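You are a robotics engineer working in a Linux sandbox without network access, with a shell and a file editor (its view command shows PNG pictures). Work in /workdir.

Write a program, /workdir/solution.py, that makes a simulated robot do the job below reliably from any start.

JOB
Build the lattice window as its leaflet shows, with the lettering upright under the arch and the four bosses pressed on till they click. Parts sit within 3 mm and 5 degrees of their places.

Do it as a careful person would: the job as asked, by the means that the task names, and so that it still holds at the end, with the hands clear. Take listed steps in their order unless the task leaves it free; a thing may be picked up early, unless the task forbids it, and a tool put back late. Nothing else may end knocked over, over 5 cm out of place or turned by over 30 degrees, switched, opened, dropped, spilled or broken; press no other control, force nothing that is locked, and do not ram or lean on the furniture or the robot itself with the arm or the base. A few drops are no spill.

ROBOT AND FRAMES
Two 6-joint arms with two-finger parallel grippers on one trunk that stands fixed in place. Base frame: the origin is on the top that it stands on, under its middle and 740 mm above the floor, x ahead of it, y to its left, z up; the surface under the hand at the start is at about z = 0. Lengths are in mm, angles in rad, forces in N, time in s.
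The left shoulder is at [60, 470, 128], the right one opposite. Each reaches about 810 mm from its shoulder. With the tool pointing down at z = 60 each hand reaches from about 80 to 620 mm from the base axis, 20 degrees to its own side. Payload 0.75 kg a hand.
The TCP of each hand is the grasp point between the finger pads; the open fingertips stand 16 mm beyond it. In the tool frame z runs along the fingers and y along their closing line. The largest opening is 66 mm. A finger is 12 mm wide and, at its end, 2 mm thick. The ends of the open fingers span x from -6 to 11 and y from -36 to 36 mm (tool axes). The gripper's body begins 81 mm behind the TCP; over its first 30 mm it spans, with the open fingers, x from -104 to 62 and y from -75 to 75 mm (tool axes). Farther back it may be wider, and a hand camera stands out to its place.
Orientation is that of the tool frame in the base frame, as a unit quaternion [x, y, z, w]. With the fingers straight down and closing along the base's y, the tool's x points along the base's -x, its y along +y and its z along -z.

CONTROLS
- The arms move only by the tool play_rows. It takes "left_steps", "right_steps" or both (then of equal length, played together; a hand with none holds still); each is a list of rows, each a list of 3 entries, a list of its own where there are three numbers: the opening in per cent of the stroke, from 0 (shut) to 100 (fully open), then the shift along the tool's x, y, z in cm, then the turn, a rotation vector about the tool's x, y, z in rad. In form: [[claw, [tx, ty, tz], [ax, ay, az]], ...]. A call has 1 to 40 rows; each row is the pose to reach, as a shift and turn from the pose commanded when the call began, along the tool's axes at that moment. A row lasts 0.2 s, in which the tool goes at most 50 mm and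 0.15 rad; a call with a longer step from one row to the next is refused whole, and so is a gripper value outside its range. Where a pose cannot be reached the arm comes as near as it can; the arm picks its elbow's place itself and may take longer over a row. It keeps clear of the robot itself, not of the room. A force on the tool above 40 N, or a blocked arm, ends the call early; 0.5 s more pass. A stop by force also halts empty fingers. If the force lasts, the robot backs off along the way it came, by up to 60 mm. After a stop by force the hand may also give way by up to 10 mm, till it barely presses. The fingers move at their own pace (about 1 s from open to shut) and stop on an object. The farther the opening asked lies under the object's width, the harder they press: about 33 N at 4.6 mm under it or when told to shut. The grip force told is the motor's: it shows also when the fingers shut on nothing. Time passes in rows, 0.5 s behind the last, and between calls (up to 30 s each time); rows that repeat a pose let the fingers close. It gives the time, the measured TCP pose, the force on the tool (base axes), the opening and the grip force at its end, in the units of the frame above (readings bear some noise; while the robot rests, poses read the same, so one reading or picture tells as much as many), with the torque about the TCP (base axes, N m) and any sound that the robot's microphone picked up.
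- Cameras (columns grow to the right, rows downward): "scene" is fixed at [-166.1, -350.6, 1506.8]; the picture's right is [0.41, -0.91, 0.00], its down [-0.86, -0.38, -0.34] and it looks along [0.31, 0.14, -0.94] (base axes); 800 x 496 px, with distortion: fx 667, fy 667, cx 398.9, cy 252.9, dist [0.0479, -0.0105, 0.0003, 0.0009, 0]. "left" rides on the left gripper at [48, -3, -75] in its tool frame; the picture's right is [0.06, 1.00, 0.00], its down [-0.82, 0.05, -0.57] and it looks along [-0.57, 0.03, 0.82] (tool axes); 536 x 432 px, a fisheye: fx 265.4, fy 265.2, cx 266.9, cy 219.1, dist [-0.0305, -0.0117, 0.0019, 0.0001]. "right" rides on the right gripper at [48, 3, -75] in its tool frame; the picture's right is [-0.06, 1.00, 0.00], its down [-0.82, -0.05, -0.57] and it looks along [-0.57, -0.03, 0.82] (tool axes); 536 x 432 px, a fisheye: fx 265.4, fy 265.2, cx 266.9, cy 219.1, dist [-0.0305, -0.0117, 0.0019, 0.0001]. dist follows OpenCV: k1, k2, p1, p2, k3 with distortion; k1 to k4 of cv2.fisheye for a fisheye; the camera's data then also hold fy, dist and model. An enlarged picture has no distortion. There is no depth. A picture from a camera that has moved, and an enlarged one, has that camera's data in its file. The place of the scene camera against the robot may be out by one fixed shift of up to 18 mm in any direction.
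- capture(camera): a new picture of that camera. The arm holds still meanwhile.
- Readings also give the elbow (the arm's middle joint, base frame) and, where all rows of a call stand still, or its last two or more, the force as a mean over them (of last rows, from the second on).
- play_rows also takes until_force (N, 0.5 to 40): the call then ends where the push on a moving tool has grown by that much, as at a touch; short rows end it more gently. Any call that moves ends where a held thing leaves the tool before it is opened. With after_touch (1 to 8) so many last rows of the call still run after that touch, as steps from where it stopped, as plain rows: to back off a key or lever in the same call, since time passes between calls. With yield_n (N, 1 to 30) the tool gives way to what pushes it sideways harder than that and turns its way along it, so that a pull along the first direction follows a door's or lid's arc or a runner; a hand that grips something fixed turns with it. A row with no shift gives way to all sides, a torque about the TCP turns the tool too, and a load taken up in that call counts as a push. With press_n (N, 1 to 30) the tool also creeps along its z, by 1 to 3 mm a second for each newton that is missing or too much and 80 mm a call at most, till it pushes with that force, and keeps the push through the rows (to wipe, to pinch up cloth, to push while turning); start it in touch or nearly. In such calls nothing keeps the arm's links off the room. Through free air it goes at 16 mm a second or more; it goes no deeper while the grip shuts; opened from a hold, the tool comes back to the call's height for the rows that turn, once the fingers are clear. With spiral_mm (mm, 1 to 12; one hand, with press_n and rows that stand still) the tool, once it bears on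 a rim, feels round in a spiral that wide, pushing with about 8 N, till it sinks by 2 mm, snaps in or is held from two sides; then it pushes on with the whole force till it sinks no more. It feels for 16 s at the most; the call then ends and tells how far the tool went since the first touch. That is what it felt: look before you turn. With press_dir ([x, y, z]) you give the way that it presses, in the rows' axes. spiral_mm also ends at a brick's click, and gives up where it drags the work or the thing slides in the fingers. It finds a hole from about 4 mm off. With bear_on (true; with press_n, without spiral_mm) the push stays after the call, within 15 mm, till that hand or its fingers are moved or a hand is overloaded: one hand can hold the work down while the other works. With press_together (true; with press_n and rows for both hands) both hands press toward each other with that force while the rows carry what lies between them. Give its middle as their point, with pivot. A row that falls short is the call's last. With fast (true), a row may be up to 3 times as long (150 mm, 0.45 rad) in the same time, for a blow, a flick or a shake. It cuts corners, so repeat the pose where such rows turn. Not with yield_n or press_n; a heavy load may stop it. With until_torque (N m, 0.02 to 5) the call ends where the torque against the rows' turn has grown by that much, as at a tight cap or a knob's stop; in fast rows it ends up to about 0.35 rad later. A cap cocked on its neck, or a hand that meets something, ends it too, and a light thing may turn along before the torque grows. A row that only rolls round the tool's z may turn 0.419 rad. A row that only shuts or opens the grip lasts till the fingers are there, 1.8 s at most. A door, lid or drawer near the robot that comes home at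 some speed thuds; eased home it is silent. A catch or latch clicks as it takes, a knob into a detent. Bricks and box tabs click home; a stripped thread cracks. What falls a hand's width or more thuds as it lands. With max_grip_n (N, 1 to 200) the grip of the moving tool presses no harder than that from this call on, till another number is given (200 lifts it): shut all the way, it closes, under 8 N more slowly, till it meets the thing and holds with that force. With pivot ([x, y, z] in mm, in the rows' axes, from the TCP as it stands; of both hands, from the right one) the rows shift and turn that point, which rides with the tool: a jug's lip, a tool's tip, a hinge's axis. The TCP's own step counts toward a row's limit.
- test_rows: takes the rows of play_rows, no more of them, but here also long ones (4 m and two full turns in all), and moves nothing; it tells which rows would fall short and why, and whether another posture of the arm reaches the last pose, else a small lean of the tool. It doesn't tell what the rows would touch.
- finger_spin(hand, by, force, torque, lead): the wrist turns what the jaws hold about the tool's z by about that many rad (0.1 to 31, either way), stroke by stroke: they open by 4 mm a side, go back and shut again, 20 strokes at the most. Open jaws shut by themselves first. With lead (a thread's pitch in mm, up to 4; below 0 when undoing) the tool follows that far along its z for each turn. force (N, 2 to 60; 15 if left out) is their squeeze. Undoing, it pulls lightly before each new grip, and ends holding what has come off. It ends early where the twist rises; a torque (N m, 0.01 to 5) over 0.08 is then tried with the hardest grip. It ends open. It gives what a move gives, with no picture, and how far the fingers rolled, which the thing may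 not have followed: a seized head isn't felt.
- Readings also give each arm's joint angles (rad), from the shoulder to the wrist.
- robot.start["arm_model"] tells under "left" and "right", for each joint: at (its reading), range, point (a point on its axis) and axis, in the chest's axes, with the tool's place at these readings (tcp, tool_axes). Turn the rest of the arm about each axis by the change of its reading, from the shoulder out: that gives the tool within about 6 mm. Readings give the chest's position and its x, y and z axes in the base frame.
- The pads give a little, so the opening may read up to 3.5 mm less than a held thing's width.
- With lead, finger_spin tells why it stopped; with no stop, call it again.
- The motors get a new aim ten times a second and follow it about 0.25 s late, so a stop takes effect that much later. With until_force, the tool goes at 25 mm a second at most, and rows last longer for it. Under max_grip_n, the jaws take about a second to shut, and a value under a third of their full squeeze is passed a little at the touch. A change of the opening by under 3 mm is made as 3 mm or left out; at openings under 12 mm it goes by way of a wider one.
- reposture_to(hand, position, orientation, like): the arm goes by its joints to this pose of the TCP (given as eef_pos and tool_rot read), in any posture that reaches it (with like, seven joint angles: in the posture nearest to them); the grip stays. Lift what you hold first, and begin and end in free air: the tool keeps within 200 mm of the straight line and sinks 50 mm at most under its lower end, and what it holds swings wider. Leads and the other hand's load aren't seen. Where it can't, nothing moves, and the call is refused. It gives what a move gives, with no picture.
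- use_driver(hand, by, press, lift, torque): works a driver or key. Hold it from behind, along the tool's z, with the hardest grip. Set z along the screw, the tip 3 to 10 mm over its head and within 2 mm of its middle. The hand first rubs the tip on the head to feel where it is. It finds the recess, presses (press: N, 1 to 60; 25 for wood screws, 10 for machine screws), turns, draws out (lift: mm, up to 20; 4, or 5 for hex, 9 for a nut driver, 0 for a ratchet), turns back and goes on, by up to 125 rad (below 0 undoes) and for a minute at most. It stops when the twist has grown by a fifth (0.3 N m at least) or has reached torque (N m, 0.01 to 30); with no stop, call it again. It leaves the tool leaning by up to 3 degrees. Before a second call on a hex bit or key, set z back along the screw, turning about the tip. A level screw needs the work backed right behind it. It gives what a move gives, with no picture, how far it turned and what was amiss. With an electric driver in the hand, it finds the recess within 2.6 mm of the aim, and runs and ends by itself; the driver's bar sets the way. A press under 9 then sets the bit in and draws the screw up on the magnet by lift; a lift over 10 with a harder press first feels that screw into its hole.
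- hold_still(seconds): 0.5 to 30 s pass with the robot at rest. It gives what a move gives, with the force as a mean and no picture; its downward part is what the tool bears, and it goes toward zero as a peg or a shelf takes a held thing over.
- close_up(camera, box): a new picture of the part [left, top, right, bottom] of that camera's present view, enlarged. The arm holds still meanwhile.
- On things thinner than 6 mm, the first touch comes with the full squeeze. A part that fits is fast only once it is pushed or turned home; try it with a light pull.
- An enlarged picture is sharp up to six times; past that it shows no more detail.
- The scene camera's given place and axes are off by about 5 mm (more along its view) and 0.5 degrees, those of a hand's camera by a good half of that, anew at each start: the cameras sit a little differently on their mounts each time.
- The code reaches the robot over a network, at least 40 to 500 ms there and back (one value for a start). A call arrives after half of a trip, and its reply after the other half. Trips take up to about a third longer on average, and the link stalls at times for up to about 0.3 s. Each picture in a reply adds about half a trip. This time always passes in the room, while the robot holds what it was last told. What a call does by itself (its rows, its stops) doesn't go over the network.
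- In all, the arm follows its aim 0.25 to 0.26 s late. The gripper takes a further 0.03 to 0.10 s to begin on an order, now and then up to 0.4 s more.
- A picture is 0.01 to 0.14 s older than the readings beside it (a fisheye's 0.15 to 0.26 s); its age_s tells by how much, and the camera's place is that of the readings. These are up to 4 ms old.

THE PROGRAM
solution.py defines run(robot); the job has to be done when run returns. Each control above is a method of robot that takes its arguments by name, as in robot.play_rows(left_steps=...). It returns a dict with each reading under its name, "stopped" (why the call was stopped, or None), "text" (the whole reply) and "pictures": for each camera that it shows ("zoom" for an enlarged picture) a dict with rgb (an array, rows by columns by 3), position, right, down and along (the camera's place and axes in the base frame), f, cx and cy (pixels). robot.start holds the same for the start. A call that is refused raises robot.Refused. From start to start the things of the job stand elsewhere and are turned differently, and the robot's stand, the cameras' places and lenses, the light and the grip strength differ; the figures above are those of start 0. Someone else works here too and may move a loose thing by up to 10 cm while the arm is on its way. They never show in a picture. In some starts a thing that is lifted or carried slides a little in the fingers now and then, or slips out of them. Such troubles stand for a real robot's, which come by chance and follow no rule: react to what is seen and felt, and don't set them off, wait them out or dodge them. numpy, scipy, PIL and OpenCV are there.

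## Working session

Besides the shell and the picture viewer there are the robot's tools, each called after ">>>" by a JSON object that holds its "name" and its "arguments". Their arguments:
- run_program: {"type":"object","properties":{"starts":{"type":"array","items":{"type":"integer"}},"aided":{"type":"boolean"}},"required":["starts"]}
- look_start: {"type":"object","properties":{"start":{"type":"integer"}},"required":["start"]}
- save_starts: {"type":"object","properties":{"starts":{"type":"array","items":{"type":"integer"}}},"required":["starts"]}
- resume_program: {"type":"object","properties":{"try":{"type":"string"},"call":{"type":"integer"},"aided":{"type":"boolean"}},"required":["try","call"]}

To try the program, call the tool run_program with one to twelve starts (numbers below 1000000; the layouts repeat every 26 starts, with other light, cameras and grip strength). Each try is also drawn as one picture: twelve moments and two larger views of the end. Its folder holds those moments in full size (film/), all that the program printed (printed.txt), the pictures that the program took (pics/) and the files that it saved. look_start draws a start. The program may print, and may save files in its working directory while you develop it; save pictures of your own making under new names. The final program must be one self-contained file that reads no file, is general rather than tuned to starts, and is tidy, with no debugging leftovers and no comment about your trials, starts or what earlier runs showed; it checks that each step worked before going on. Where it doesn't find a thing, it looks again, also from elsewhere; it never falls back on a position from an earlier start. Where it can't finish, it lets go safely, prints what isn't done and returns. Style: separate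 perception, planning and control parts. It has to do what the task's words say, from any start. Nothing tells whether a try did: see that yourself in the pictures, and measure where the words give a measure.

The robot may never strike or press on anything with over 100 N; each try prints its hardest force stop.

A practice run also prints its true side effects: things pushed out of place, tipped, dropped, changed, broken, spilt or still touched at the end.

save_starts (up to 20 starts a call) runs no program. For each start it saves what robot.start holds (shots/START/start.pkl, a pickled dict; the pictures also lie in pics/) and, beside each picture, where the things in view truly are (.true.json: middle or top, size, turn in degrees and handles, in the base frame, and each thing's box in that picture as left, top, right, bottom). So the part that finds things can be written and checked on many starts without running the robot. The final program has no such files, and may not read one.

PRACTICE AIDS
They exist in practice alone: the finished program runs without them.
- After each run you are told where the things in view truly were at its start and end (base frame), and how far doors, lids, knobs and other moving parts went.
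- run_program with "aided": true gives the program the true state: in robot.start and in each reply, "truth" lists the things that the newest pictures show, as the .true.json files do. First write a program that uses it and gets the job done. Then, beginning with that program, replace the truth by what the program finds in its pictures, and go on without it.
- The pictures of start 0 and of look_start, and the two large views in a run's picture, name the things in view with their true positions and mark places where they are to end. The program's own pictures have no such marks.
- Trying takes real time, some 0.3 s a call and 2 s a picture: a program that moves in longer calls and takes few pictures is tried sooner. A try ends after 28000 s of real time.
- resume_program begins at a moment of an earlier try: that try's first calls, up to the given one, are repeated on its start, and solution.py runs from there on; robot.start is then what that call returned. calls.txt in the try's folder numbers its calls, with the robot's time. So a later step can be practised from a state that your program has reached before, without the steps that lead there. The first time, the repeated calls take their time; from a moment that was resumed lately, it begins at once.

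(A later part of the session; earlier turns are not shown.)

```bash
cd /workdir && cat src/h_job.py
```

```text
class Crew:
    """Both arms, of which one works while the other waits over its own side of the table."""

    def __init__(self, robot):
        self.arms = {side: Arm(robot, side) for side in SIDES}
        self.bench = Bench([arm.chain.shoulder for arm in self.arms.values()])

    def use(self, side):
        self.park(self.arms[SIDES[side == SIDES[0]]])
        return self.arms[side]

    def park(self, arm):
        waiting = hand_pose(arm.chain.shoulder + (260, 0, 80))
        if norm((arm.tool - waiting)[:3, 3]) > 40:
            self.travel(arm, waiting)

    def travel(self, arm, goal):
        points, height, step = np.vstack([BODY_POINTS, finger_points(OPEN)]), 95, 38
        if arm.load:
            points, height, step = np.vstack([points, arm.load.points]), 85, 28
        route = plan_route(arm.chain, arm.target, goal, height, points, Obstacles(self.bench.tall()))
        if route is None:
            raise Mishap(f"the {arm.side} arm finds no way")
        if arm.load:
            arm.move(route.pop(0), step=15)
        arm.move(*route, step=step)

    def look_from(self, arm, tool):
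        """A picture with the tool at this pose, or None if the arm doesn't get there."""
        points = apply(tool, np.vstack([BODY_POINTS, finger_points(OPEN)]))
        if arm.chain.joints_for(tool, 0.12) is not None and Obstacles(self.bench.tall()).clearance(points) > 35:
            with suppress(Mishap):
                self.travel(arm, tool)
                return arm.look()
        return None


# ======================================================================================
# The job
# ======================================================================================

NEAR_VIEW = [110, 0, 426, 316]


class Scout:
    """Takes the cameras to where they can see the frame and the parts."""

    # Views of the frame from which an arm learns its errors: turn and lean of the hand, height of its tips.
    FRAME_VIEWS = ((0, 0, 170), (0.8, 0.1, 130), (1.7, 0, 100), (2.6, 0, 130), (1.2, 0.4, 90), (0, 0.45, 80),
                   (0, -0.15, 100), (-0.9, 0, 150), (-1.7, 0.3, 90), (-2.6, 0, 100))
    # Views of the table: bearing from the shoulder towards the robot's middle, distance, turn of the hand.
    TOURS = (((1.3, 430, 0), (0.75, 450, 0), (0.1, 450, 0), (-0.6, 300, 0), (0.3, 240, 0), (1.25, 240, 0)),
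             ((1.4, 240, 1.4), (0.6, 240, 1.4), (-0.3, 240, 1.4), (-1.2, 260, 0), (-0.5, 470, 0), (0.4, 470, 0.8),
              (1.0, 470, -0.8), (1.6, 330, 0)))

    def __init__(self, robot, crew):
        self.robot, self.crew, self.bench = robot, crew, crew.bench

    def tour(self, side, views, height=200):
        """Yields a picture from high above the table for each of the views that the arm can take up."""
        arm = self.crew.use(side)
        arm.opening, inward = OPEN, -np.sign(arm.chain.shoulder[1])
        for bearing, distance, turn in views:
            for nearer in range(0, 200, 40):
                spot = rot(inward * bearing * UP) @ (max(distance - nearer, 240), 0, height)
                view = hand_pose(arm.chain.shoulder * (1, 1, 0) + spot, inward * (bearing + turn))
                if picture := self.crew.look_from(arm, view):
                    yield picture
                    break

    def find_frame(self):
        frame = find_frame(Picture(self.robot.capture(camera="scene")["pictures"]["scene"]))
        pictures = (picture for side in SIDES for picture in self.tour(side, ((1.0, 380, 0), (0.6, 280, 0))))
        while frame is None:
            picture = next(pictures, None)
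            if picture is None:
                raise Mishap("the window frame is nowhere to be seen")
            frame = find_frame(picture, 2.0)
        self.bench.frame = frame

    def sight_frame(self, arm, picture, others=(), slack=0.5):
        """Where a hand's picture shows the frame. The arm learns from that."""
        doubt = arm.chain.doubt(picture.joints, self.bench.frame) + np.diag([slack] * 3 + [slack / 200] * 3) ** 2
        reaches = (40, 20, 10, 5, 4) if np.trace(doubt) > 10 else (10, 5, 4)
        fit = fit_pose([picture], self.bench.assembly, self.bench.frame, np.linalg.cholesky(doubt), others, reaches)
        note('  frame', fit.score, fit.count, tw(inv(self.bench.frame) @ fit.pose))  #D
        if fit.score < 0.45 or fit.count < 30:
            return self.bench.frame
        arm.chain.learn(picture, fit, self.bench.frame)
        return fit.pose

    def calibrate(self, arm):
        """Looks at the frame from many sides, and gives the pictures."""
        towards = (self.bench.frame[:3, 3] - arm.chain.shoulder) * (1, 1, 0)
        bearing, pictures = np.arctan2(towards[1], towards[0]), []
        for turn, lean, height in self.FRAME_VIEWS:
            for back in range(0, 200, 20):
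                view = hand_pose(self.bench.frame[:3, 3] - back * unit(towards) + height * UP, bearing + turn, lean)
                if picture := self.crew.look_from(arm, view):
                    pictures.append(picture)
                    self.sight_frame(arm, picture, slack=2)
                    break
        if len(arm.chain.sightings) < 4:
            raise Mishap(f"the {arm.side} camera does not make out the frame")
        for picture in pictures:
            picture.pose = arm.chain.camera(picture.joints)
        return pictures

    def explore(self):
        for arm in self.crew.arms.values():
            self.crew.park(arm)
        self.find_frame()
        pictures = []
        for side in SIDES[::-1]:
            pictures += self.calibrate(self.crew.use(side))[::3]
            pictures += self.tour(side, self.TOURS[0])
        self.bench.shoulders = [apply(arm.chain.base, arm.chain.shoulder) for arm in self.crew.arms.values()]
        self.bench.take_stock(pictures, after_mishap=False)
        if self.bench.lacks(SHAPES) or self.bench.leaflet is None:
            pictures += [picture for side in SIDES for picture in self.tour(side, self.TOURS[1])]
            self.bench.take_stock(pictures, after_mishap=False)

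    def views_of(self, part, turns, height):
        arm = min(self.crew.arms.values(), key=lambda arm: norm(part.pose[:3, 3] - arm.chain.shoulder))
        x, y, _ = part.pose[:3, 3] - arm.chain.shoulder
        bearing = -np.sign(arm.chain.shoulder[1]) * np.arctan2(y, x)
        return list(self.tour(arm.side, [(bearing, min(np.hypot(x, y), 530), turn) for turn in turns], height))

    def search(self, near=None, everywhere=True):
        """Seeks the parts that are lacking, first from high above and then close to what seems to be one."""
        pictures = self.views_of(near, (-1.3, 0, 1.3), 200) if near else []
        if everywhere or not pictures:
            pictures += [picture for side in SIDES for picture in self.tour(side, sum(self.TOURS, ()))]
        found = self.bench.take_stock(pictures, after_mishap=True)
        for part in found:
            self.bench.loose.remove(part)
            pictures += self.views_of(part, (1.8, 0.5, -0.8), (100 if part.kind == "boss" else 170) + part.pose[2, 3])
        if found:
            self.bench.take_stock(pictures, after_mishap=True)

    def look_for(self, part, everywhere=False):
        """Forgets where a part was believed to lie, and finds it anew."""
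        self.bench.loose.remove(part)
        self.search(part, everywhere)


class Builder:
    """Takes the parts to their seats one by one, checks each step, and tries again where one failed."""

    PATIENCE = 8

    def __init__(self, robot):
        self.robot = robot  #D
        self.crew = Crew(robot)
        self.bench, self.scout = self.crew.bench, Scout(robot, self.crew)
        self.planner = Planner(self.bench, {side: arm.chain for side, arm in self.crew.arms.items()})
        self.stubborn, self.faults = [], []

    def relocate(self, arm, part, slack):
        """Finds a part on the table anew, close to where it is believed to lie."""
        picture = arm.look()
        fit = fit_along([picture], part.shape, part.pose, part.spread(slack, slack / 190), self.bench.work(),
                        (30, 15, 5, 4) if slack > 2 else (10, 5, 4), part.shifts(2 * slack))
        note('  part', fit.score, fit.count, tw(inv(part.pose) @ fit.pose))  #D
        if fit.score < Part.LEAST_SCORE:
            raise Mishap(f"the {part.kind} is not where it was")
        if part.kind != "boss" and not part.perched and not part.quarters:
            arm.chain.learn(picture, fit, level(fit.pose), (100, 100, 0.3, 0.02, 0.002, 1))
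        part.pose = settle(fit.pose) if part.perched else level(fit.pose)
        if part.kind == "sill" and not part.quarters:
            note('  lettering', lettering_sense(picture, fit.pose))  #D
            part.pose = part.pose @ flat(0, 0, 0, 0 if lettering_sense(picture, fit.pose) > 0 else np.pi)

    def sight_load(self, arm, picture, others=()):
        """Finds the held part anew. Unless it has slid along the pads, it sits as deep as it was gripped."""
        load, fits = arm.load, []
        to_tip = inv(load.pose) @ pose(TIP - 5 * UP)
        for slack, depth, reaches, shifts in ((1, 0.15, (20, 10, 5, 4), (0,)), (3, 3, (45, 20, 10, 5, 4), (0, -8, 8))):
            pivot = 0.01 if load.part.kind == "boss" else 0.03 * slack
            spread = np.array([twist_of(to_tip @ motion(step) @ inv(to_tip)) for step in
                               np.diag([1.5 * slack, 0.6, depth, 0.01, pivot, 0.008])]).T
            fits.append(fit_along([picture], load.part.shape, arm.tool @ load.pose, spread, others, reaches, shifts))
        fit = first_unless_beaten(fits, 0.05)
        note('  held', fits[0].score, fits[1].score, fit.count, tw(inv(arm.tool @ load.pose) @ fit.pose))  #D
        if fit.score < 0.35:
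            raise Mishap(f"the {load.part.kind} does not show between the fingers")
        load.pose = inv(arm.tool) @ fit.pose

    def inspect(self, arm, part, grip):
        """Looks at a part from above its grip. Tells whether it still lies as was planned for."""
        planned, arm.opening = part.footprint(), OPEN
        self.crew.travel(arm, shifted(part.pose @ grip.tool, 70 * UP))
        self.relocate(arm, part, 6)
        return norm(part.footprint() - planned).max() < 13

    def pick(self, arm, part, grip):
        obstacles = Obstacles(self.bench.bodies(but=part))
        arm.opening = max((grip.width + play for play in (14, 11, 8, 6)), key=lambda opening:
                          min(2.5, obstacles.clearance(apply(part.pose @ grip.tool, finger_points(opening)))))
        tolerance = (arm.opening - grip.width) / 8
        for _ in range(3):
            arm.approach(shifted(part.pose @ grip.tool, 20 * UP), finger_points(grip.width), tolerance)
            self.relocate(arm, part, 1.5)
            if norm((part.pose @ grip.tool - arm.tool)[:2, 3]) < tolerance + 0.5:
                break
        short = arm.lower_to((part.pose @ grip.tool)[2, 3], 6)
        note('  at grip', tw(inv(part.pose @ grip.tool) @ arm.tool))  #D
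        if short > 4:
            raise Mishap(f"the fingers do not get down beside the {part.kind}")
        arm.grasp(part, part.pose, grip)
        arm.rise(22, 6)
        self.sight_load(arm, arm.look(NEAR_VIEW))

    def lay_down(self, arm, goal):
        load = arm.load
        self.crew.travel(arm, load.tool_for(goal, 30))
        with suppress(Mishap):
            self.sight_load(arm, arm.look(NEAR_VIEW))
        arm.approach(load.tool_for(goal, 20), load.points, 3)
        if arm.lower_to(load.tool_for(goal, 0)[2, 3], 4) > 6:
            raise Mishap(f"something lies under the {load.part.kind}")
        load.part.pose = level(arm.tool @ load.pose)
        arm.release()

    def take_offered(self, arm, part, grip):
        """Takes hold of a tipped part that the other hand holds out, a quarter turn further round."""
        turned, arm.opening = part.turned_back(), grip.width + 20
        self.crew.travel(arm, turned.pose @ grip.tool @ pose(-70 * UP))
        arm.move(turned.pose @ grip.tool @ pose(-30 * UP), step=12)
        fit = fit_along([arm.look()], turned.shape, turned.pose, [3, 3, 3, 0.01, 0.02, 0.02], self.bench.work(),
                        (30, 15, 5, 4), turned.shifts(6))
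        note('  offered', fit.score, fit.count, tw(inv(turned.pose) @ fit.pose))  #D
        if fit.score < 0.3:
            raise Mishap(f"the {arm.side} camera does not make out the {part.kind}")
        for back in (12, 0):
            arm.move(fit.pose @ grip.tool @ pose(-back * UP), step=5)
        arm.look()  #D
        note('  at grip', tw(inv(fit.pose @ grip.tool) @ arm.tool))  #D
        arm.grasp(part, fit.pose, grip)
        part.quarters, part.pose = turned.quarters, fit.pose

    def pass_on(self, giver, move):
        """Hands a tipped part to the other arm, which lays it down."""
        taker = self.crew.arms[move.then.side]
        self.crew.travel(giver, giver.load.tool_for(move.goal, 0))
        self.sight_load(giver, giver.look(NEAR_VIEW), self.bench.work())
        move.part.pose = giver.tool @ giver.load.pose
        try:
            self.take_offered(taker, move.part, move.then.grip)
        finally:
            (giver if taker.load else taker).back_off()
        self.sight_load(self.crew.use(taker.side), taker.look(NEAR_VIEW), self.bench.work())
        self.free_hand(taker)

    def lower_into(self, arm, seat):
        """Aligns the held part over its seat by eye, and feels whether it goes in. Gives the seat as it was seen."""
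        load, kind = arm.load, arm.load.part.kind
        goal, entry = self.bench.frame @ seat, ENTRY[kind]
        self.crew.travel(arm, load.tool_for(goal, entry + 30))
        self.sight_load(arm, arm.look(), self.bench.work())
        for x, y in ((0, 0), (0, 0), (0.5, 0.3), (-0.5, -0.3), (-0.5, 0.4), (0.5, -0.4)):
            if arm.chain.joints_for(load.tool_for(goal, entry + 15), 0.05) is None:
                raise Mishap(f"the {kind} has turned between the fingers")
            arm.approach(load.tool_for(goal, entry + 4), load.points, 1.5)
            goal = self.scout.sight_frame(arm, arm.look(), [(load.part.shape, arm.tool @ load.pose)]) @ seat
            self.sight_load(arm, arm.look(NEAR_VIEW), self.bench.work())
            arm.approach(load.tool_for(goal @ flat(x, y), entry + 3), load.points, 0.45)
            note('  hover', tw(inv(goal) @ arm.tool @ load.pose))  #D
            arm.lower(arm.height_over(goal) - entry + 5.5, 3)
            note('  peck', tw(inv(goal) @ arm.tool @ load.pose))  #D
            if arm.height_over(goal) < entry - 2.5:
                arm.lower(entry - 2.5, 4)
                note('  down', tw(inv(goal) @ arm.tool @ load.pose))  #D
                if arm.height_over(goal) < (5 if kind == "boss" else 2):
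                    return goal
            arm.look()  #D
            arm.move(load.tool_for(goal, entry + 10), step=5)
        raise Mishap(f"the {kind} does not go in")

    def sight_seated(self, arm, part, seat):
        """Finds a part in its seat or with an end on the rim. Gives its pose in the seat's axes."""
        picture = arm.look()
        frame = self.scout.sight_frame(arm, picture, [(part.shape, self.bench.frame @ seat)])
        rim = 0 if part.kind == "boss" else ENTRY[part.kind] / 2
        guesses = [pose(abs(z) * UP, rot((0, z / part.shape.high[0], 0))) for z in sorted({0, -rim, rim}, key=abs)]
        spread = [1, 1, 0.7 if rim else 3, 0.005, 0.004, 0.01]
        fit = first_unless_beaten([fit_pose([picture], part.shape, frame @ seat @ guess, spread,
                                            self.bench.assembly.bodies(frame), (15, 8, 4, 4)) for guess in guesses])
        note(' SEATED', fit.score, fit.count, tw(inv(frame @ seat) @ fit.pose))  #D
        if fit.score < 0.4:
            raise Mishap(f"the {part.kind} does not show in its seat")
        part.pose = fit.pose
        return inv(frame @ seat) @ fit.pose

    def press(self, arm, boss, seat):
        """Presses a boss down with the shut fingertips. Tells whether it clicked."""
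        for attempt in range(3):
            boss.pose = self.bench.frame @ seat
            move = self.planner.press(boss, arm.side)
            if arm.clicked() or move.grip is None:
                break
            arm = self.crew.use(move.side)
            arm.opening, arm.heard = OPEN, ""
            self.planner.avoid(arm.side, boss.pose @ move.grip.tool)
            self.crew.travel(arm, shifted(boss.pose @ move.grip.tool, 35 * UP))
            touch = self.scout.sight_frame(arm, arm.look(), [(boss.shape, boss.pose)]) @ seat @ move.grip.tool
            arm.set_opening(0)
            arm.approach(shifted(touch, 6 * UP), TIP[None], 0.7)
            with suppress(Mishap):
                arm.press_home(touch, phase=2 * attempt)
            arm.move(shifted(touch, 15 * UP), step=6)
        return arm.clicked()

    def insert(self, arm, move):
        """Puts the held part in its seat. If it doesn't go home it counts as loose, and is taken off again."""
        part, seat, arm.heard = move.part, inv(self.bench.frame) @ move.goal, ""
        part.pose = self.lower_into(arm, seat)
        arm.release()
        arm.opening = OPEN
        arm.rise(35, 15)
        miss = self.sight_seated(arm, part, seat)
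        if apply(miss, underside_points(part.shape))[:, 2].max() > 9:
            note('UNSEATED')  #D
            return
        if part.kind == "boss" and not self.press(arm, part, seat):
            self.stubborn.append(move.seat)
            if self.stubborn.count(move.seat) < 3:
                return
            self.faults.append("a boss has not clicked")
        self.bench.assembly.members.append((part.shape, seat @ level(miss)))
        self.bench.loose.remove(part)
        self.bench.empty[part.kind].remove(move.seat)

    def perform(self, move):
        arm = self.crew.use(move.side)
        planned = move.part.pose @ move.grip.tool
        if not self.inspect(arm, move.part, move.grip):
            self.planner.avoid(move.side, planned)
            return
        fallen = move.part.quarters or move.part.perched
        self.pick(arm, move.part, move.grip)
        if move.seat is not None:
            self.insert(arm, move)
            return
        if move.then:
            self.pass_on(arm, move)
        else:
            self.lay_down(arm, move.goal)
        if fallen:
            self.scout.look_for(move.part)

    def free_hand(self, arm):
        """Lays down what the hand still holds, and draws it back."""
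        for _ in range(4):
            if arm.load:
                part = arm.load.part
                move = self.planner.aside(part, [arm.side], [Grip(inv(arm.load.pose), arm.width, 0)])
                goal = part.pose if move.goal is None else move.goal
                self.planner.avoid(arm.side, arm.load.tool_for(goal, 0))
                with suppress(Mishap):
                    self.lay_down(self.crew.use(arm.side), goal)
        for _ in range(3):
            with suppress(Mishap):
                if arm.load or arm.tool[2, 3] < 110:
                    arm.release()
                break

    def recover(self, move, thorough):
        """After a mishap: frees the hands, and finds out where the part is now."""
        held = self.crew.arms[move.side].load
        self.planner.avoid(move.side, (move.goal if held else move.part.pose) @ move.grip.tool)
        self.crew.arms[move.side].look()  #D
        for arm in self.crew.arms.values():
            self.free_hand(arm)
        if move.part in self.bench.loose:
            with suppress(Mishap):
                self.scout.look_for(move.part, thorough)

    def choose_move(self, kind):
        """The next move towards seating a part of this kind. Where there is none, the parts are sought anew."""
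        for _ in range(3):
            if self.bench.lacks([kind]):
                with suppress(Mishap):
                    self.scout.search()
            move = self.planner.next_move(kind)
            if move:
                return move
            self.bench.loose = [part for part in self.bench.loose if part.kind != kind]
        raise Mishap(f"no {kind} lies within reach")

    def fill_next_seat(self, kind):
        count, failures = len(self.bench.empty[kind]), 0
        for _ in range(4 * self.PATIENCE):
            checkpoint(self)  #D
            move = self.choose_move(kind)
            note('MOVE', move.part.kind, move.side, move.cost, 'seat', move.seat, 'from', move.part.pose[:2, 3], 'to', move.goal[:2, 3], 'grip', apply(move.grip.tool, TIP)[0], np.arccos(-move.grip.tool[2, 2]))  #D
            try:
                self.perform(move)
            except Mishap as mishap:
                note('MISHAP', mishap)  #D
                print(f"Trying again, since {mishap}.")
                failures += 1
                self.recover(move, thorough=failures % 3 == 0)
            if len(self.bench.empty[kind]) < count:
                return
            if failures == self.PATIENCE:
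                break
        raise Mishap(f"too many tries with a {kind} failed")

    def build(self):
        for kind, seats in self.bench.empty.items():
            while seats:
                self.fill_next_seat(kind)

    def stand_back(self):
        for arm in self.crew.arms.values():
            with suppress(Mishap):
                self.free_hand(arm)
                self.crew.park(arm)


def run(robot):
    builder = Builder(robot)
    try:
        builder.scout.explore()
        builder.build()
    except Mishap as mishap:
        left = ", ".join(f"{len(seats)} x {kind}" for kind, seats in builder.bench.empty.items() if seats)
        builder.faults.append(f"{mishap}; not in place: {left}")
    finally:
        builder.stand_back()
    print(f"The window is not finished: {'; '.join(builder.faults)}." if builder.faults else "The window is built.")
```

```bash
cd /workdir && cat src/a_base.py src/b_kit.py src/c_vision.py
```

```text
"""Builds the lattice window: three long bars, four flowered bars, two jambs, sill, lintel, four bosses.

The arms are soft and their readings are millimetres off, while the joints of the kit leave under
a millimetre of play. So every part is steered by the hand camera, which measures the held part
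and the frame in the same picture.

Parts of this file: geometry, the kit, perception, planning, control, the job.
Lengths are in mm, angles in rad; a pose is a 4 x 4 matrix.
"""
import itertools
from contextlib import suppress
from dataclasses import dataclass, replace
from functools import cached_property

import cv2
import numpy as np
from scipy import ndimage
from scipy.optimize import linear_sum_assignment
from scipy.spatial.transform import Rotation

# ======================================================================================
# Geometry
# ======================================================================================

SIDES = ("left", "right")
UP = np.array([0.0, 0.0, 1.0])
TIP = np.array([3.0, 0.0, 16.0])


def rot(vector):
    return cv2.Rodrigues(np.array(vector, float))[0]


def rotvec(matrix):
    return Rotation.from_matrix(matrix).as_rotvec()


def pose(place=(0, 0, 0), axes=None):
    T = np.eye(4)
    T[:3, 3] = place
    if axes is not None:
        T[:3, :3] = axes
    return T


def flat(x, y, z=0.0, yaw=0.0):
    return pose((x, y, z), rot((0, 0, yaw)))


def inv(T):
    return pose(-T[:3, :3].T @ T[:3, 3], T[:3, :3].T)


def apply(T, points):
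    return np.asarray(points) @ T[:3, :3].T + T[:3, 3]


def shifted(T, by):
    return pose(T[:3, 3] + by, T[:3, :3])


def motion(twist):
    """The pose made of a shift (first three) and a rotation vector (last three)."""
    return pose(twist[:3], rot(twist[3:]))


def twist_of(T):
    return np.r_[T[:3, 3], rotvec(T[:3, :3])]


def yaw_of(T):
    return np.arctan2(T[1, 0], T[0, 0])


def level(T, z=0.0):
    return flat(T[0, 3], T[1, 3], z, yaw_of(T))


def wrap(angle, period=2 * np.pi):
    return (angle + period / 2) % period - period / 2


def norm(vectors):
    return np.linalg.norm(vectors, axis=-1)


def unit(vectors):
    return vectors / np.maximum(norm(vectors), 1e-9)[..., None]


def angle_between(a, b):
    return np.arccos(np.clip(unit(a) @ unit(b), -1, 1))


def read_pose(reply, side):
    return pose(reply[side + "_eef_pos"], Rotation.from_quat(reply[side + "_tool_rot"]).as_matrix())


def hand_pose(tip, heading=0.0, lean=0.0):
    """The tool pointing down with its fingertips at tip; it faces heading and leans back from that."""
    axes = rot((0, 0, heading)) @ rot((0, np.pi - lean, 0))
    return pose(tip - axes @ TIP, axes)


def heading_of(tool):
    return np.arctan2(-tool[0, 1], tool[1, 1])


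# ======================================================================================
# The kit: shapes of the parts (origin in the middle of the underside, x along the part)
# ======================================================================================

PINE, RED, WALNUT = (200, 148, 80), (160, 50, 50), (110, 72, 62)
BLUE, GOLD, BRASS = (65, 72, 125), (240, 190, 110), (145, 90, 20)
PAPER, TABLE, DARK = (235, 230, 200), (170, 128, 90), (45, 22, 18)

HEIGHT, LAP, NOTCH = 16.0, 7.8, 13.6
ROWS, COLUMNS = (-38.0, 0.0, 38.0), (-57.0, -19.0, 19.0, 57.0)
PIN_X, PIN_Y = 103.0, 84.0
PANE_TOP, FRAME_TOP, PIN_TOP = 6.0, 22.0, 47.0
PINS = list(itertools.product((-PIN_X, PIN_X), (-PIN_Y, PIN_Y)))
LABEL, LETTERING = (42.0, 9.0), "WITH THANKS"
UNKNOWN = (np.nan,) * 3


class Shape:
    """A solid made of boxes, with sample points on every edge that a picture can show.

    Its hull is a few coarser boxes to keep clear of.
    """

    SPACING = 2.0
    place = np.eye(4)

    def __init__(self, boxes, colour):
        self.boxes = np.array(boxes, float).reshape(-1, 3, 2)
        self.colours = np.tile(np.array(colour, float), (len(self.boxes), 1))
        self.points, self.tangents, self.steps = np.zeros((3, 0, 3))
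        self.posts = []
        self.low, self.high = self.boxes[:, :, 0].min(0), self.boxes[:, :, 1].max(0)
        self.hull = self.boxes

    def add_samples(self, points, tangents, step):
        """step is the colour on the edge's left, seen from above, less that on its right."""
        self.points = np.vstack([self.points, points])
        self.tangents = np.vstack([self.tangents, np.broadcast_to(unit(tangents), points.shape)])
        self.steps = np.vstack([self.steps, np.broadcast_to(step, points.shape)])

    def keep_samples(self, chosen):
        self.points, self.tangents, self.steps = self.points[chosen], self.tangents[chosen], self.steps[chosen]

    def add_line(self, a, b, step=UNKNOWN):
        a, b = np.array(a, float), np.array(b, float)
        length = norm(b - a) - 2
        count = max(1, round(length / self.SPACING))
        along = 1 + (np.arange(count) + 0.5) * length / count
        self.add_samples(a + along[:, None] * unit(b - a), b - a, step)

    def add_ring(self, centre, radii, count, step=UNKNOWN, arc=(0, 2 * np.pi)):
        turn = arc[0] + (np.arange(count) + 0.5) * (arc[1] - arc[0]) / count
        scale = np.r_[np.broadcast_to(radii, 2), 0]
        self.add_samples(centre + scale * np.c_[np.cos(turn), np.sin(turn), turn],
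                         scale * np.c_[-np.sin(turn), np.cos(turn), turn], step)

    def add_patch(self, corners, z, step):
        for a, b in zip(corners, corners[1:] + corners[:1]):
            self.add_line((*a, z), (*b, z), step)

    def add_box(self, box, colour):
        """A box that hides what is behind it, but has no edges of its own."""
        self.boxes = np.vstack([self.boxes, np.reshape(box, (1, 3, 2))])
        self.colours = np.vstack([self.colours, colour])
        self.low, self.high = self.boxes[:, :, 0].min(0), self.boxes[:, :, 1].max(0)

    def with_box_edges(self):
        """Samples the outer edges of the union of the boxes."""
        cuts = [np.unique(self.boxes[:, k].round(4)) for k in range(3)]
        cells = np.stack(np.meshgrid(*[(c[1:] + c[:-1]) / 2 for c in cuts], indexing="ij"), -1)[..., None, :]
        full = np.pad(((cells > self.boxes[:, :, 0]) & (cells < self.boxes[:, :, 1])).all(-1).any(-1), 1)
        for axis in range(3):
            order = [axis, (axis + 1) % 3, (axis + 2) % 3]
            grid = full.transpose(order).astype(int)
            edge = grid[:, :-1, :-1] + grid[:, 1:, :-1] + grid[:, :-1, 1:] + grid[:, 1:, 1:] == 1
            for j, k in np.argwhere(edge.any(0)):
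                for ends in np.flatnonzero(np.diff(edge[:, j, k])).reshape(-1, 2):
                    line = np.zeros((2, 3))
                    line[:, order] = [(cuts[axis][i], cuts[order[1]][j], cuts[order[2]][k]) for i in ends]
                    self.add_line(*line)
        self.hull = np.array([np.c_[self.low, self.high]])
        return self

    @cached_property
    def inner_points(self):
        """Points that are spread through the solid."""
        (body, T), = self.bodies(np.eye(4))
        points = np.random.default_rng(0).uniform(body.low + 2, body.high - 2, (120, 1, 3))
        inside = ((points > body.boxes[:, :, 0]) & (points < body.boxes[:, :, 1])).all(-1).any(-1)
        return apply(T, points[inside, 0])

    def edges(self, eye):
        """Points, tangents, colour steps and weights, with the outlines of round posts as seen from eye."""
        points, tangents, steps = [self.points], [self.tangents], [self.steps]
        for x, y, radius, foot, top in self.posts:
            bearing = np.arctan2(eye[1] - y, eye[0] - x)
            spread = np.arccos(min(1.0, radius / max(np.hypot(eye[0] - x, eye[1] - y), 1e-6)))
            z = np.arange(foot + 1, top, 1.5)
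            for turn in (bearing - spread, bearing + spread):
                points.append((x + radius * np.cos(turn), y + radius * np.sin(turn), 0) + z[:, None] * UP)
                tangents.append(np.tile(UP, (len(z), 1)))
                steps.append(np.zeros((len(z), 3)))
        points = np.vstack(points)
        return points, np.vstack(tangents), np.vstack(steps), np.ones(len(points))

    def bodies(self, T):
        return [(self, T)]


def placed_edges(shape, T, eye):
    points, tangents, steps, weights = shape.edges(apply(inv(T), eye))
    return apply(T, points), tangents @ T[:3, :3].T, steps, weights


class Tipped(Shape):
    """A shape that lies on the table turned about its x, the way that brings its underside round to +y."""

    def __init__(self, shape, angle):
        turn = rot((angle, 0, 0))
        corners = np.array([corner for box in shape.boxes for corner in itertools.product(*box)]) @ turn.T
        low, high = corners.min(0), corners.max(0)
        shift = -np.array([0, (low[1] + high[1]) / 2, low[2]])
        super().__init__(np.c_[low + shift, high + shift], shape.colours[0])
        self.upright, self.angle, self.place = shape, angle, pose(shift, turn)

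    def edges(self, eye):
        return placed_edges(self.upright, self.place, eye)

    def bodies(self, T):
        return [(self.upright, T @ self.place)]


class Assembly:
    """The frame with the parts that are in it. These have some play, so their edges count for less."""

    def __init__(self, frame):
        self.members = [(frame, np.eye(4))]

    def edges(self, eye):
        pieces = []
        for k, (shape, T) in enumerate(self.members):
            *columns, weights = placed_edges(shape, T, eye)
            pieces.append([column[::2] for column in (*columns, 0.3 * weights)] if k else (*columns, weights))
        return [np.concatenate(column) for column in zip(*pieces)]

    def bodies(self, T):
        return [(shape, T @ place) for shape, place in self.members]


def spans(half, centres, gap=NOTCH):
    """What is left of [-half, half] when gaps are cut at the centres."""
    ends = [-half] + [c + s * gap / 2 for c in centres for s in (-1, 1)] + [half]
    return list(zip(ends[::2], ends[1::2]))


def rectangle(x, y):
    return [(x, y), (-x, y), (-x, -y), (x, -y)]


def frame_shape():
    boxes, rails = [], []
    for s in (-1, 1):
        side, end = sorted((s * 89, s * 117)), sorted((s * 70, s * 98))
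        rails += [(*side, -98, 98, 0, FRAME_TOP), (-117, 117, *end, 0, FRAME_TOP)]
        boxes += [(*sorted((s * 101.9, s * 117)), -98, 98, 0, FRAME_TOP), (*side, -98, 98, 0, PANE_TOP),
                  (-117, 117, *sorted((s * 82.9, s * 98)), 0, FRAME_TOP), (-117, 117, *end, 0, PANE_TOP)]
        boxes += [(*side, *span, 0, FRAME_TOP) for span in spans(98, ROWS)]
        boxes += [(*span, *end, 0, FRAME_TOP) for span in spans(117, COLUMNS)]
    shape = Shape(boxes, WALNUT).with_box_edges()
    shape.keep_samples(shape.points[:, 2] > 15)
    shape.add_box((-89, 89, -70, 70, 0, PANE_TOP), BLUE)
    shape.add_patch(rectangle(89, 70), PANE_TOP, (-30, 5, 60))
    for x, y in PINS:
        shape.posts.append((x, y, 2.9, FRAME_TOP, PIN_TOP - 4))
        shape.add_box((x - 2, x + 2, y - 2, y + 2, 0, PIN_TOP), BRASS)
    shape.hull = np.vstack([np.reshape(rails, (4, 3, 2)), shape.boxes[-5:]])
    return shape


def long_shape():
    teeth = [(*span, -5.85, 5.85, 0, HEIGHT) for span in spans(101, COLUMNS)]
    return Shape([(-101, 101, -5.85, 5.85, 0, LAP)] + teeth, PINE).with_box_edges()


def flowered_shape():
    teeth = [(*span, -5.85, 5.85, 0, HEIGHT) for span in spans(82, ROWS)]
    shape = Shape([(-82, 82, -5.85, 5.85, HEIGHT - LAP, HEIGHT)] + teeth, PINE).with_box_edges()
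    for x in ROWS:
        shape.add_ring((x, 0, HEIGHT), 1.25, 6, np.subtract(GOLD, RED))
        for turn in np.pi / 4 + np.arange(4) * np.pi / 2:
            shape.add_ring((x + 2.85 * np.cos(turn), 2.85 * np.sin(turn), HEIGHT), 1.7, 3,
                           np.subtract(RED, PINE), (turn - 1.5, turn + 1.5))
    return shape


def paint_band(shape, start, end, diamonds):
    """The gold lines and diamonds on top of a red part."""
    step = np.subtract(GOLD, RED)
    for y in (-8.55, 8.55):
        shape.add_line((start, y - 0.7, HEIGHT), (end, y - 0.7, HEIGHT), step)
        shape.add_line((end, y + 0.7, HEIGHT), (start, y + 0.7, HEIGHT), step)
    pitch = (end - start) / diamonds
    for x in start + (np.arange(diamonds) + 0.5) * pitch:
        shape.add_patch([(x + 0.456 * pitch, 0), (x, 6.8), (x - 0.456 * pitch, 0), (x, -6.8)], HEIGHT, step)
        shape.add_ring((x, 0, HEIGHT), 2.06, 8, step)


def bore_holes(shape, x, z):
    for centre in ((-x, 0, z), (x, 0, z)):
        shape.add_ring(centre, 3.8, 16, np.subtract(DARK, RED))


def jamb_shape():
    shape = Shape([(-97, 97, -12.85, 12.85, 0, LAP), (-70, 70, -12.85, 12.85, 0, HEIGHT)], RED).with_box_edges()
    paint_band(shape, -66, 66, 7)
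    bore_holes(shape, PIN_Y, LAP)
    return shape


def rail_shape(half):
    feet = [(*span, -12.85, 12.85, 0, HEIGHT) for span in spans(half, (-PIN_X, PIN_X), 27.7)]
    shape = Shape([(-half, half, -12.85, 12.85, HEIGHT - LAP, HEIGHT)] + feet, RED).with_box_edges()
    bore_holes(shape, PIN_X, HEIGHT)
    return shape


def sill_shape():
    shape = rail_shape(132)
    shape.add_patch(rectangle(*LABEL), HEIGHT, np.subtract(PAPER, RED))
    paint_band(shape, -86, -46, 2)
    paint_band(shape, 46, 86, 2)
    return shape


def lintel_shape():
    shape = rail_shape(148)
    shape.keep_samples((shape.points[:, 1] < 12) | (abs(shape.points[:, 0]) > 56))
    for band in ((-143.3, -123.3, 1), (-86.2, 86.2, 9), (123.3, 143.3, 1)):
        paint_band(shape, *band)
    shape.add_ring((0, 13, 15), (54.6, 24.5), 40, np.subtract(RED, TABLE), (0, np.pi))
    for half, top in ((48, 24), (35, 31), (14, 36.4)):
        shape.add_box((-half, half, 12, top, 0, 15), RED)
    shape.hull = np.vstack([shape.hull, shape.boxes[-3:] + [(-7, 7), (0, 1), (0, 1)]])
    return shape


def drum(radius, top, count):
    """Boxes that nearly fill an upright cylinder."""
    angles = np.linspace(0, np.pi / 2, count + 2)[1:-1]
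    return [(-x, x, -y, y, 0, top) for x, y in (radius - 0.1) * np.c_[np.cos(angles), np.sin(angles)]]


def boss_shape(fallen=False):
    radius, shoulder, cap_radius, cap_rim = 10.95, 9.0, 6.95, 14.3
    shape = Shape(drum(radius, shoulder, 5) + drum(cap_radius, cap_rim, 3) + drum(2, HEIGHT, 1), BRASS)
    shape.add_ring((0, 0, 0.2), radius, 48, (0, 0, 0) if fallen else np.subtract(BRASS, TABLE))
    shape.add_ring((0, 0, shoulder), radius, 48, (0, 0, 0))
    if fallen:
        shape.add_ring((0, 0, 0), 3.95, 24, (0, 0, 0))
    else:
        shape.add_ring((0, 0, cap_rim), cap_radius, 40, (0, 0, 0))
    shape.posts.append((0, 0, radius, 0, shoulder))
    return shape


FRAME = frame_shape()
SHAPES = {"long bar": long_shape(), "flowered bar": flowered_shape(), "jamb": jamb_shape(),
          "sill": sill_shape(), "lintel": lintel_shape(), "boss": boss_shape()}

KINDS_BY_COLOUR = {RED: ("jamb", "sill", "lintel"), BRASS: ("boss",), PINE: ("long bar", "flowered bar")}

# The shapes of a part upright, on its side and upside down. A boss then leans on its dome and its rim.
POSTURES = {kind: [shape, Tipped(shape, np.pi / 2), Tipped(shape, np.pi)] for kind, shape in SHAPES.items()}
POSTURES["boss"][1:] = [Tipped(boss_shape(fallen=True), angle) for angle in (np.pi / 2, 2.68)]

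# The leaflet's steps in their order: the seats of each kind of part, in the frame's axes.
SEATS = {"long bar": [flat(0, y, PANE_TOP) for y in ROWS],
         "flowered bar": [flat(x, 0, PANE_TOP, np.pi / 2) for x in COLUMNS],
         "jamb": [flat(x, 0, FRAME_TOP, np.pi / 2) for x in (-PIN_X, PIN_X)],
         "sill": [flat(0, -PIN_Y, FRAME_TOP)],
         "lintel": [flat(0, PIN_Y, FRAME_TOP)],
         "boss": [flat(x, y, FRAME_TOP + HEIGHT) for x, y in PINS]}

# How far above its seat a part first meets the rim of its slot or the tip of its pin.
ENTRY = {"long bar": 16, "flowered bar": 16, "jamb": 25, "sill": 17, "lintel": 17, "boss": 9}


# ======================================================================================
# Perception
# ======================================================================================

# Stretches colours away from that of the table, from which pine differs in hue more than in brightness.
BRIGHTNESS = np.outer(TABLE, TABLE) / np.dot(TABLE, TABLE)
STRETCH = 2.5 * np.eye(3) - 1.5 * BRIGHTNESS

# The inner outline of a finger in the tool's axes, with y counted from its pad.
FINGER_OUTLINE = np.array([(33, 40, -62), (27, 29, -47), (23.5, 14.8, -40), (7.8, 0.5, 16.5), (-1.7, 0, 16.5),
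                           (-20, 3, -57), (-20, 3, -90)])


def tones_of(rgb):
    """How red, how yellow and how light colours are. The first two don't change with the light's strength."""
    red, green, blue = np.moveaxis(np.log(np.add(rgb, 4)), -1, 0)
    return np.stack([red - green, green - blue, np.log(np.sum(rgb, -1) + 10)], -1)


def goldenness(tones):
    """Above zero for pine and more so for brass. Shadows are yellow too, but they are just as red."""
    return tones[..., 1] - 0.7 * np.maximum(tones[..., 0], 0)


class Picture:
    """An image with its lens model and the pose of its camera."""

    def __init__(self, data):
        self.rgb = np.ascontiguousarray(data["rgb"], np.float32)
        self.smooth = cv2.GaussianBlur(cv2.transform(self.rgb, STRETCH), (0, 0), 0.6)
        self.size = np.array(self.rgb.shape[1::-1])
        self.focal = np.array([data["f"], data.get("fy") or data["f"]], float)
        self.centre = np.array([data["cx"], data["cy"]], float)
        self.model = data.get("model")
        self.dist = data.get("dist")
        axes = np.array([data["right"], data["down"], data["along"]], float).T
        self.pose = pose(data["position"], Rotation.from_matrix(axes).as_matrix())
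        self.usable = np.zeros(self.rgb.shape[:2], np.uint8)
        self.usable[3:-3, 3:-3] = 1
        if self.model == "fisheye":
            rows, columns = np.indices(self.usable.shape)
            self.usable[np.hypot(columns - self.centre[0], rows - self.centre[1]) > 0.49 * self.size[0]] = 0

    @cached_property
    def tones(self):
        """How much redder, yellower and lighter than the bare table each pixel is."""
        tones = tones_of(cv2.GaussianBlur(self.rgb, (0, 0), 0.8)) - tones_of(TABLE).astype(np.float32)
        wood = (self.usable > 0) & (abs(tones) < (0.17, 0.17, 0.8)).all(-1)
        return tones - np.median(tones[wood], axis=0) if wood.mean() > 0.02 else tones

    def project(self, points):
        """Pixels of points that are given in the camera's frame."""
        xy, z = points[..., :2], points[..., 2]
        if self.model == "fisheye":
            radius = np.maximum(norm(xy), 1e-9)
            angle = np.arctan2(radius, z)
            square = np.minimum(angle, 1.4) ** 2
            k = self.dist
            scale = angle * (1 + square * (k[0] + square * (k[1] + square * (k[2] + square * k[3])))) / radius
        else:
            scale = 1 / np.maximum(z, 1e-3)
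            if self.model:
                square = np.minimum(norm(xy) * scale, 1.5) ** 2
                scale = scale * (1 + square * (self.dist[0] + square * self.dist[1]))
        return xy * scale[..., None] * self.focal + self.centre

    def pixels(self, points):
        """Pixels of points that are given in the base frame."""
        return self.project(apply(inv(self.pose), points))

    def mask_fingers(self, tool, opening):
        outline = np.vstack([np.linspace(a, b, 12) for a, b in zip(FINGER_OUTLINE, FINGER_OUTLINE[1:])])
        for side in (-1, 1):
            line = np.clip(self.pixels(apply(tool, (outline + (0, opening / 2, 0)) * (1, side, 1))), -2e4, 2e4)
            corners = np.vstack([line, line[[-1, 0]] + (side * 3000, 0)]).astype(np.int32)
            cv2.fillPoly(self.usable, [corners], 0)
            cv2.polylines(self.usable, [corners], True, 0, round(self.focal[0] / 30))

    def shows(self, pixels):
        column, row = np.moveaxis(np.clip(np.rint(pixels), 0, self.size - 1).astype(int), -1, 0)
        return self.usable[row, column] > 0

    def sample(self, pixels, image=None):
        image = self.smooth if image is None else image
        return cv2.remap(image, pixels.astype(np.float32), None, cv2.INTER_LINEAR, borderMode=cv2.BORDER_REPLICATE)


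def cast(eye, targets, bodies):
    """Follows rays from eye through targets to the first of the (shape, pose) bodies.

    Gives the share of the way to the target at which each ray ends, and the colour to be expected there.
    """
    reach = np.full(len(targets), np.inf)
    colour = np.tile(np.array(TABLE, float), (len(targets), 1))
    for shape, T in bodies:
        start = apply(inv(T), eye)
        way = (targets - eye) @ T[:3, :3]
        slope = 1 / np.where(abs(way) < 1e-9, 1e-9, way)
        a, b = (shape.low - start) * slope, (shape.high - start) * slope
        rays = np.flatnonzero(np.minimum(a, b).max(1) < np.maximum(a, b).min(1))
        if not len(rays):
            continue
        a, b = ((shape.boxes[:, :, k] - start) * slope[rays, None] for k in (0, 1))
        entries = np.minimum(a, b)
        entry = entries.max(2)
        entry[(entry > np.maximum(a, b).min(2)) | (entry < 0)] = np.inf
        box, each = entry.argmin(1), np.arange(len(rays))
        nearer = entry[each, box] < reach[rays]
        light = 0.55 + 0.45 * abs(T[2, entries[each, box].argmax(1)])
        reach[rays[nearer]] = entry[each, box][nearer]
        colour[rays[nearer]] = (shape.colours[box] * light[:, None])[nearer]
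    return reach, colour


class EdgeProbe:
    """How strong an edge the picture shows along short lines across a body's visible edges."""

    STEP = 0.5

    def __init__(self, picture, shape, T, others, reach):
        self.picture, self.reach = picture, reach
        eye = picture.pose[:3, 3]
        points, tangents, steps, weights = shape.edges(apply(inv(T), eye))
        self.index = np.flatnonzero(picture.shows(picture.pixels(apply(T, points))))
        bodies = shape.bodies(T) + list(others)
        spots = apply(T, points[self.index])
        self.index = self.index[(1 - cast(eye, spots, bodies)[0]) * norm(spots - eye) < 0.6]
        self.points = points[self.index]
        self.count = len(self.index)
        if not self.count:
            return
        spots, tangents, steps = apply(T, self.points), tangents[self.index] @ T[:3, :3].T, steps[self.index]
        self.origin = picture.pixels(spots)
        along = unit(picture.pixels(spots + 0.1 * tangents) - self.origin)
        self.across = np.c_[along[:, 1], -along[:, 0]]

        pixel = unit(np.cross(tangents, spots - eye)) * norm(spots - eye)[:, None] / picture.focal[0]
        beside = (spots + np.array([0.3, -0.3, 2.5, -2.5])[:, None, None] * pixel).reshape(-1, 3)
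        left, right, far_left, far_right = cast(eye, beside, bodies)[1].reshape(4, -1, 3)
        crowded = np.isnan(steps[:, 0]) & (norm(left - far_left) + norm(right - far_right) > 5)
        steps = np.where(np.isnan(steps), left - right, steps) @ (STRETCH - 0.7 * BRIGHTNESS)
        self.weight = np.where(crowded, 0.15, 1.0) * weights[self.index]

        self.offsets = np.arange(-reach - self.STEP, reach + 1.5 * self.STEP, self.STEP)
        lines = self.origin[:, None] + self.offsets[:, None] * self.across[:, None]
        colours = sum(picture.sample(lines + k * along[:, None]) for k in (-1, 0, 1)) / 3
        slope = (colours[:, 2:] - colours[:, :-2]) / (2 * self.STEP)
        self.offsets = self.offsets[1:-1]
        agreement = (unit(slope) * unit(steps)[:, None]).sum(-1)
        self.strength = norm(slope) * np.where(norm(steps)[:, None] > 30, np.clip(3 * agreement + 0.3, 0, 1), 1)
        self.strength *= picture.shows(lines[:, 1:-1])
        faint = 3.5 + 0.02 * norm(colours).mean(1, keepdims=True)
        inner = self.strength[:, 1:-1]
        self.rows, columns = np.nonzero((inner > self.strength[:, :-2]) & (inner >= self.strength[:, 2:])
                                        & (inner > 0.5 * faint))
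        before, peak, after = (self.strength[self.rows, columns + k] for k in range(3))
        self.peaks = self.offsets[columns + 1] + self.STEP * (before - after) / (2 * (before - 2 * peak + after))
        self.merit = peak ** 2 / (peak ** 2 + (1.5 * faint[self.rows, 0]) ** 2)

    def travel(self, T):
        """How far each edge point lies across its line when the body has the pose T."""
        return ((self.picture.pixels(apply(T, self.points)) - self.origin) * self.across).sum(1)

    def jacobian(self, T):
        here = self.travel(T)
        sizes = np.array([0.05] * 3 + [5e-4] * 3)
        return np.array([(self.travel(T @ motion(step)) - here) for step in np.diag(sizes)]).T / sizes

    def support(self, blur):
        """For each line and each offset along it, the merit of an edge within about blur pixels."""
        table = np.zeros((self.count, len(self.offsets)), np.float32)
        if len(self.rows):
            bumps = self.merit[:, None] * np.exp(-0.5 * ((self.offsets - self.peaks[:, None]) / blur) ** 2)
            first = np.flatnonzero(np.diff(self.rows, prepend=-1))
            table[self.rows[first]] = np.maximum.reduceat(bumps, first)
        table[:, [0, -1]] = 0
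        return table * np.sqrt(self.weight)[:, None]

    def match(self, travel, blur):
        """For each line, the way from travel to the edge nearby, and how far to trust that."""
        miss = self.peaks - travel[self.rows]
        pull = self.merit * np.exp(-0.5 * (miss / blur) ** 2)
        total = np.bincount(self.rows, pull ** 2, self.count) + 1e-9
        return np.bincount(self.rows, pull ** 2 * miss, self.count) / total, np.minimum(np.sqrt(total), 1)


class Fit:
    """A body's pose, the share of its edges that were found, and what the edges tell of the pose."""

    def __init__(self, T, score=0.0, count=0, information=None):
        self.pose, self.score, self.count = T, score, count
        self.information = np.zeros((6, 6)) if information is None else information


TRIALS = np.random.default_rng(0).standard_normal((1500, 12))


def fit_pose(pictures, shape, guess, spread, others=(), reaches=(10, 5, 4)):
    """Moves a shape onto its edges in the pictures.

    The columns of spread are the twists, in the shape's own axes, by which guess may be off.
    """
    spread = np.diag(spread) if np.ndim(spread) == 1 else spread
    size = spread.shape[1]
    state, fit = np.zeros(size), Fit(guess)
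    for reach in reaches:
        T = guess @ motion(spread @ state)
        probes = [p for p in (EdgeProbe(picture, shape, T, others, reach) for picture in pictures) if p.count]
        if sum(p.count for p in probes) < 8:
            return Fit(guess)
        slopes = np.vstack([p.jacobian(T) for p in probes])
        J = slopes @ spread
        weight = np.concatenate([p.weight for p in probes])
        splits = np.cumsum([p.count for p in probes])[:-1]
        change = np.zeros(size)
        if reach > 6:
            change = search_edges(probes, J, state, reach)
        for blur in (2.5, 2.0, 1.5, 1.2, 1.0, 1.0) if reach > 4 else (1.2, 1.0, 0.8, 0.8):
            matches = [p.match(part, blur) for p, part in zip(probes, np.split(J @ change, splits))]
            miss, trust = np.concatenate(matches, axis=1)
            weighted = J.T * trust * weight / blur ** 2
            change += np.linalg.solve(weighted @ J + np.eye(size), weighted @ miss - state - change)
        state = state + change
        fit = Fit(guess @ motion(spread @ state), trust @ weight / weight.sum(), weight.sum(),
                  slopes.T * trust * weight @ slopes)
    return fit


def fit_along(pictures, shape, guess, spread, others, reaches, shifts):
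    """The best of the fits that begin at these shifts along a part, where its long edges tell nothing."""
    return first_unless_beaten([fit_pose(pictures, shape, guess @ flat(x, 0), spread, others, reaches) for x in shifts])


def first_unless_beaten(fits, margin=0.02):
    """The fit that explains most edges. One that lies partly out of sight gains nothing by that."""
    most = max(1, *(fit.count for fit in fits))
    return max(fits, key=lambda fit: (fit.score - 0.3) * fit.count / most + (margin if fit is fits[0] else 0))


def search_edges(probes, J, state, reach):
    """Tries many changes of a pose at once, in ever smaller clouds, for the one that meets most edges."""
    change = np.zeros(J.shape[1])
    lines = np.arange(0, len(J), 1 + len(J) // 400)
    for scale, blur in ((1.0, reach / 4), (0.4, reach / 7), (0.15, 1.2)):
        table = np.vstack([p.support(blur) for p in probes])
        trials = np.vstack([change, change + scale * TRIALS[:, :len(change)]])
        columns = np.rint((trials @ J[lines].T + reach) / EdgeProbe.STEP).astype(int)
        merit = table[lines, np.clip(columns, 0, table.shape[1] - 1)].mean(1)
        change = trials[np.argmax(merit - 0.003 * ((trials + state) ** 2).sum(1))]
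    return change
```

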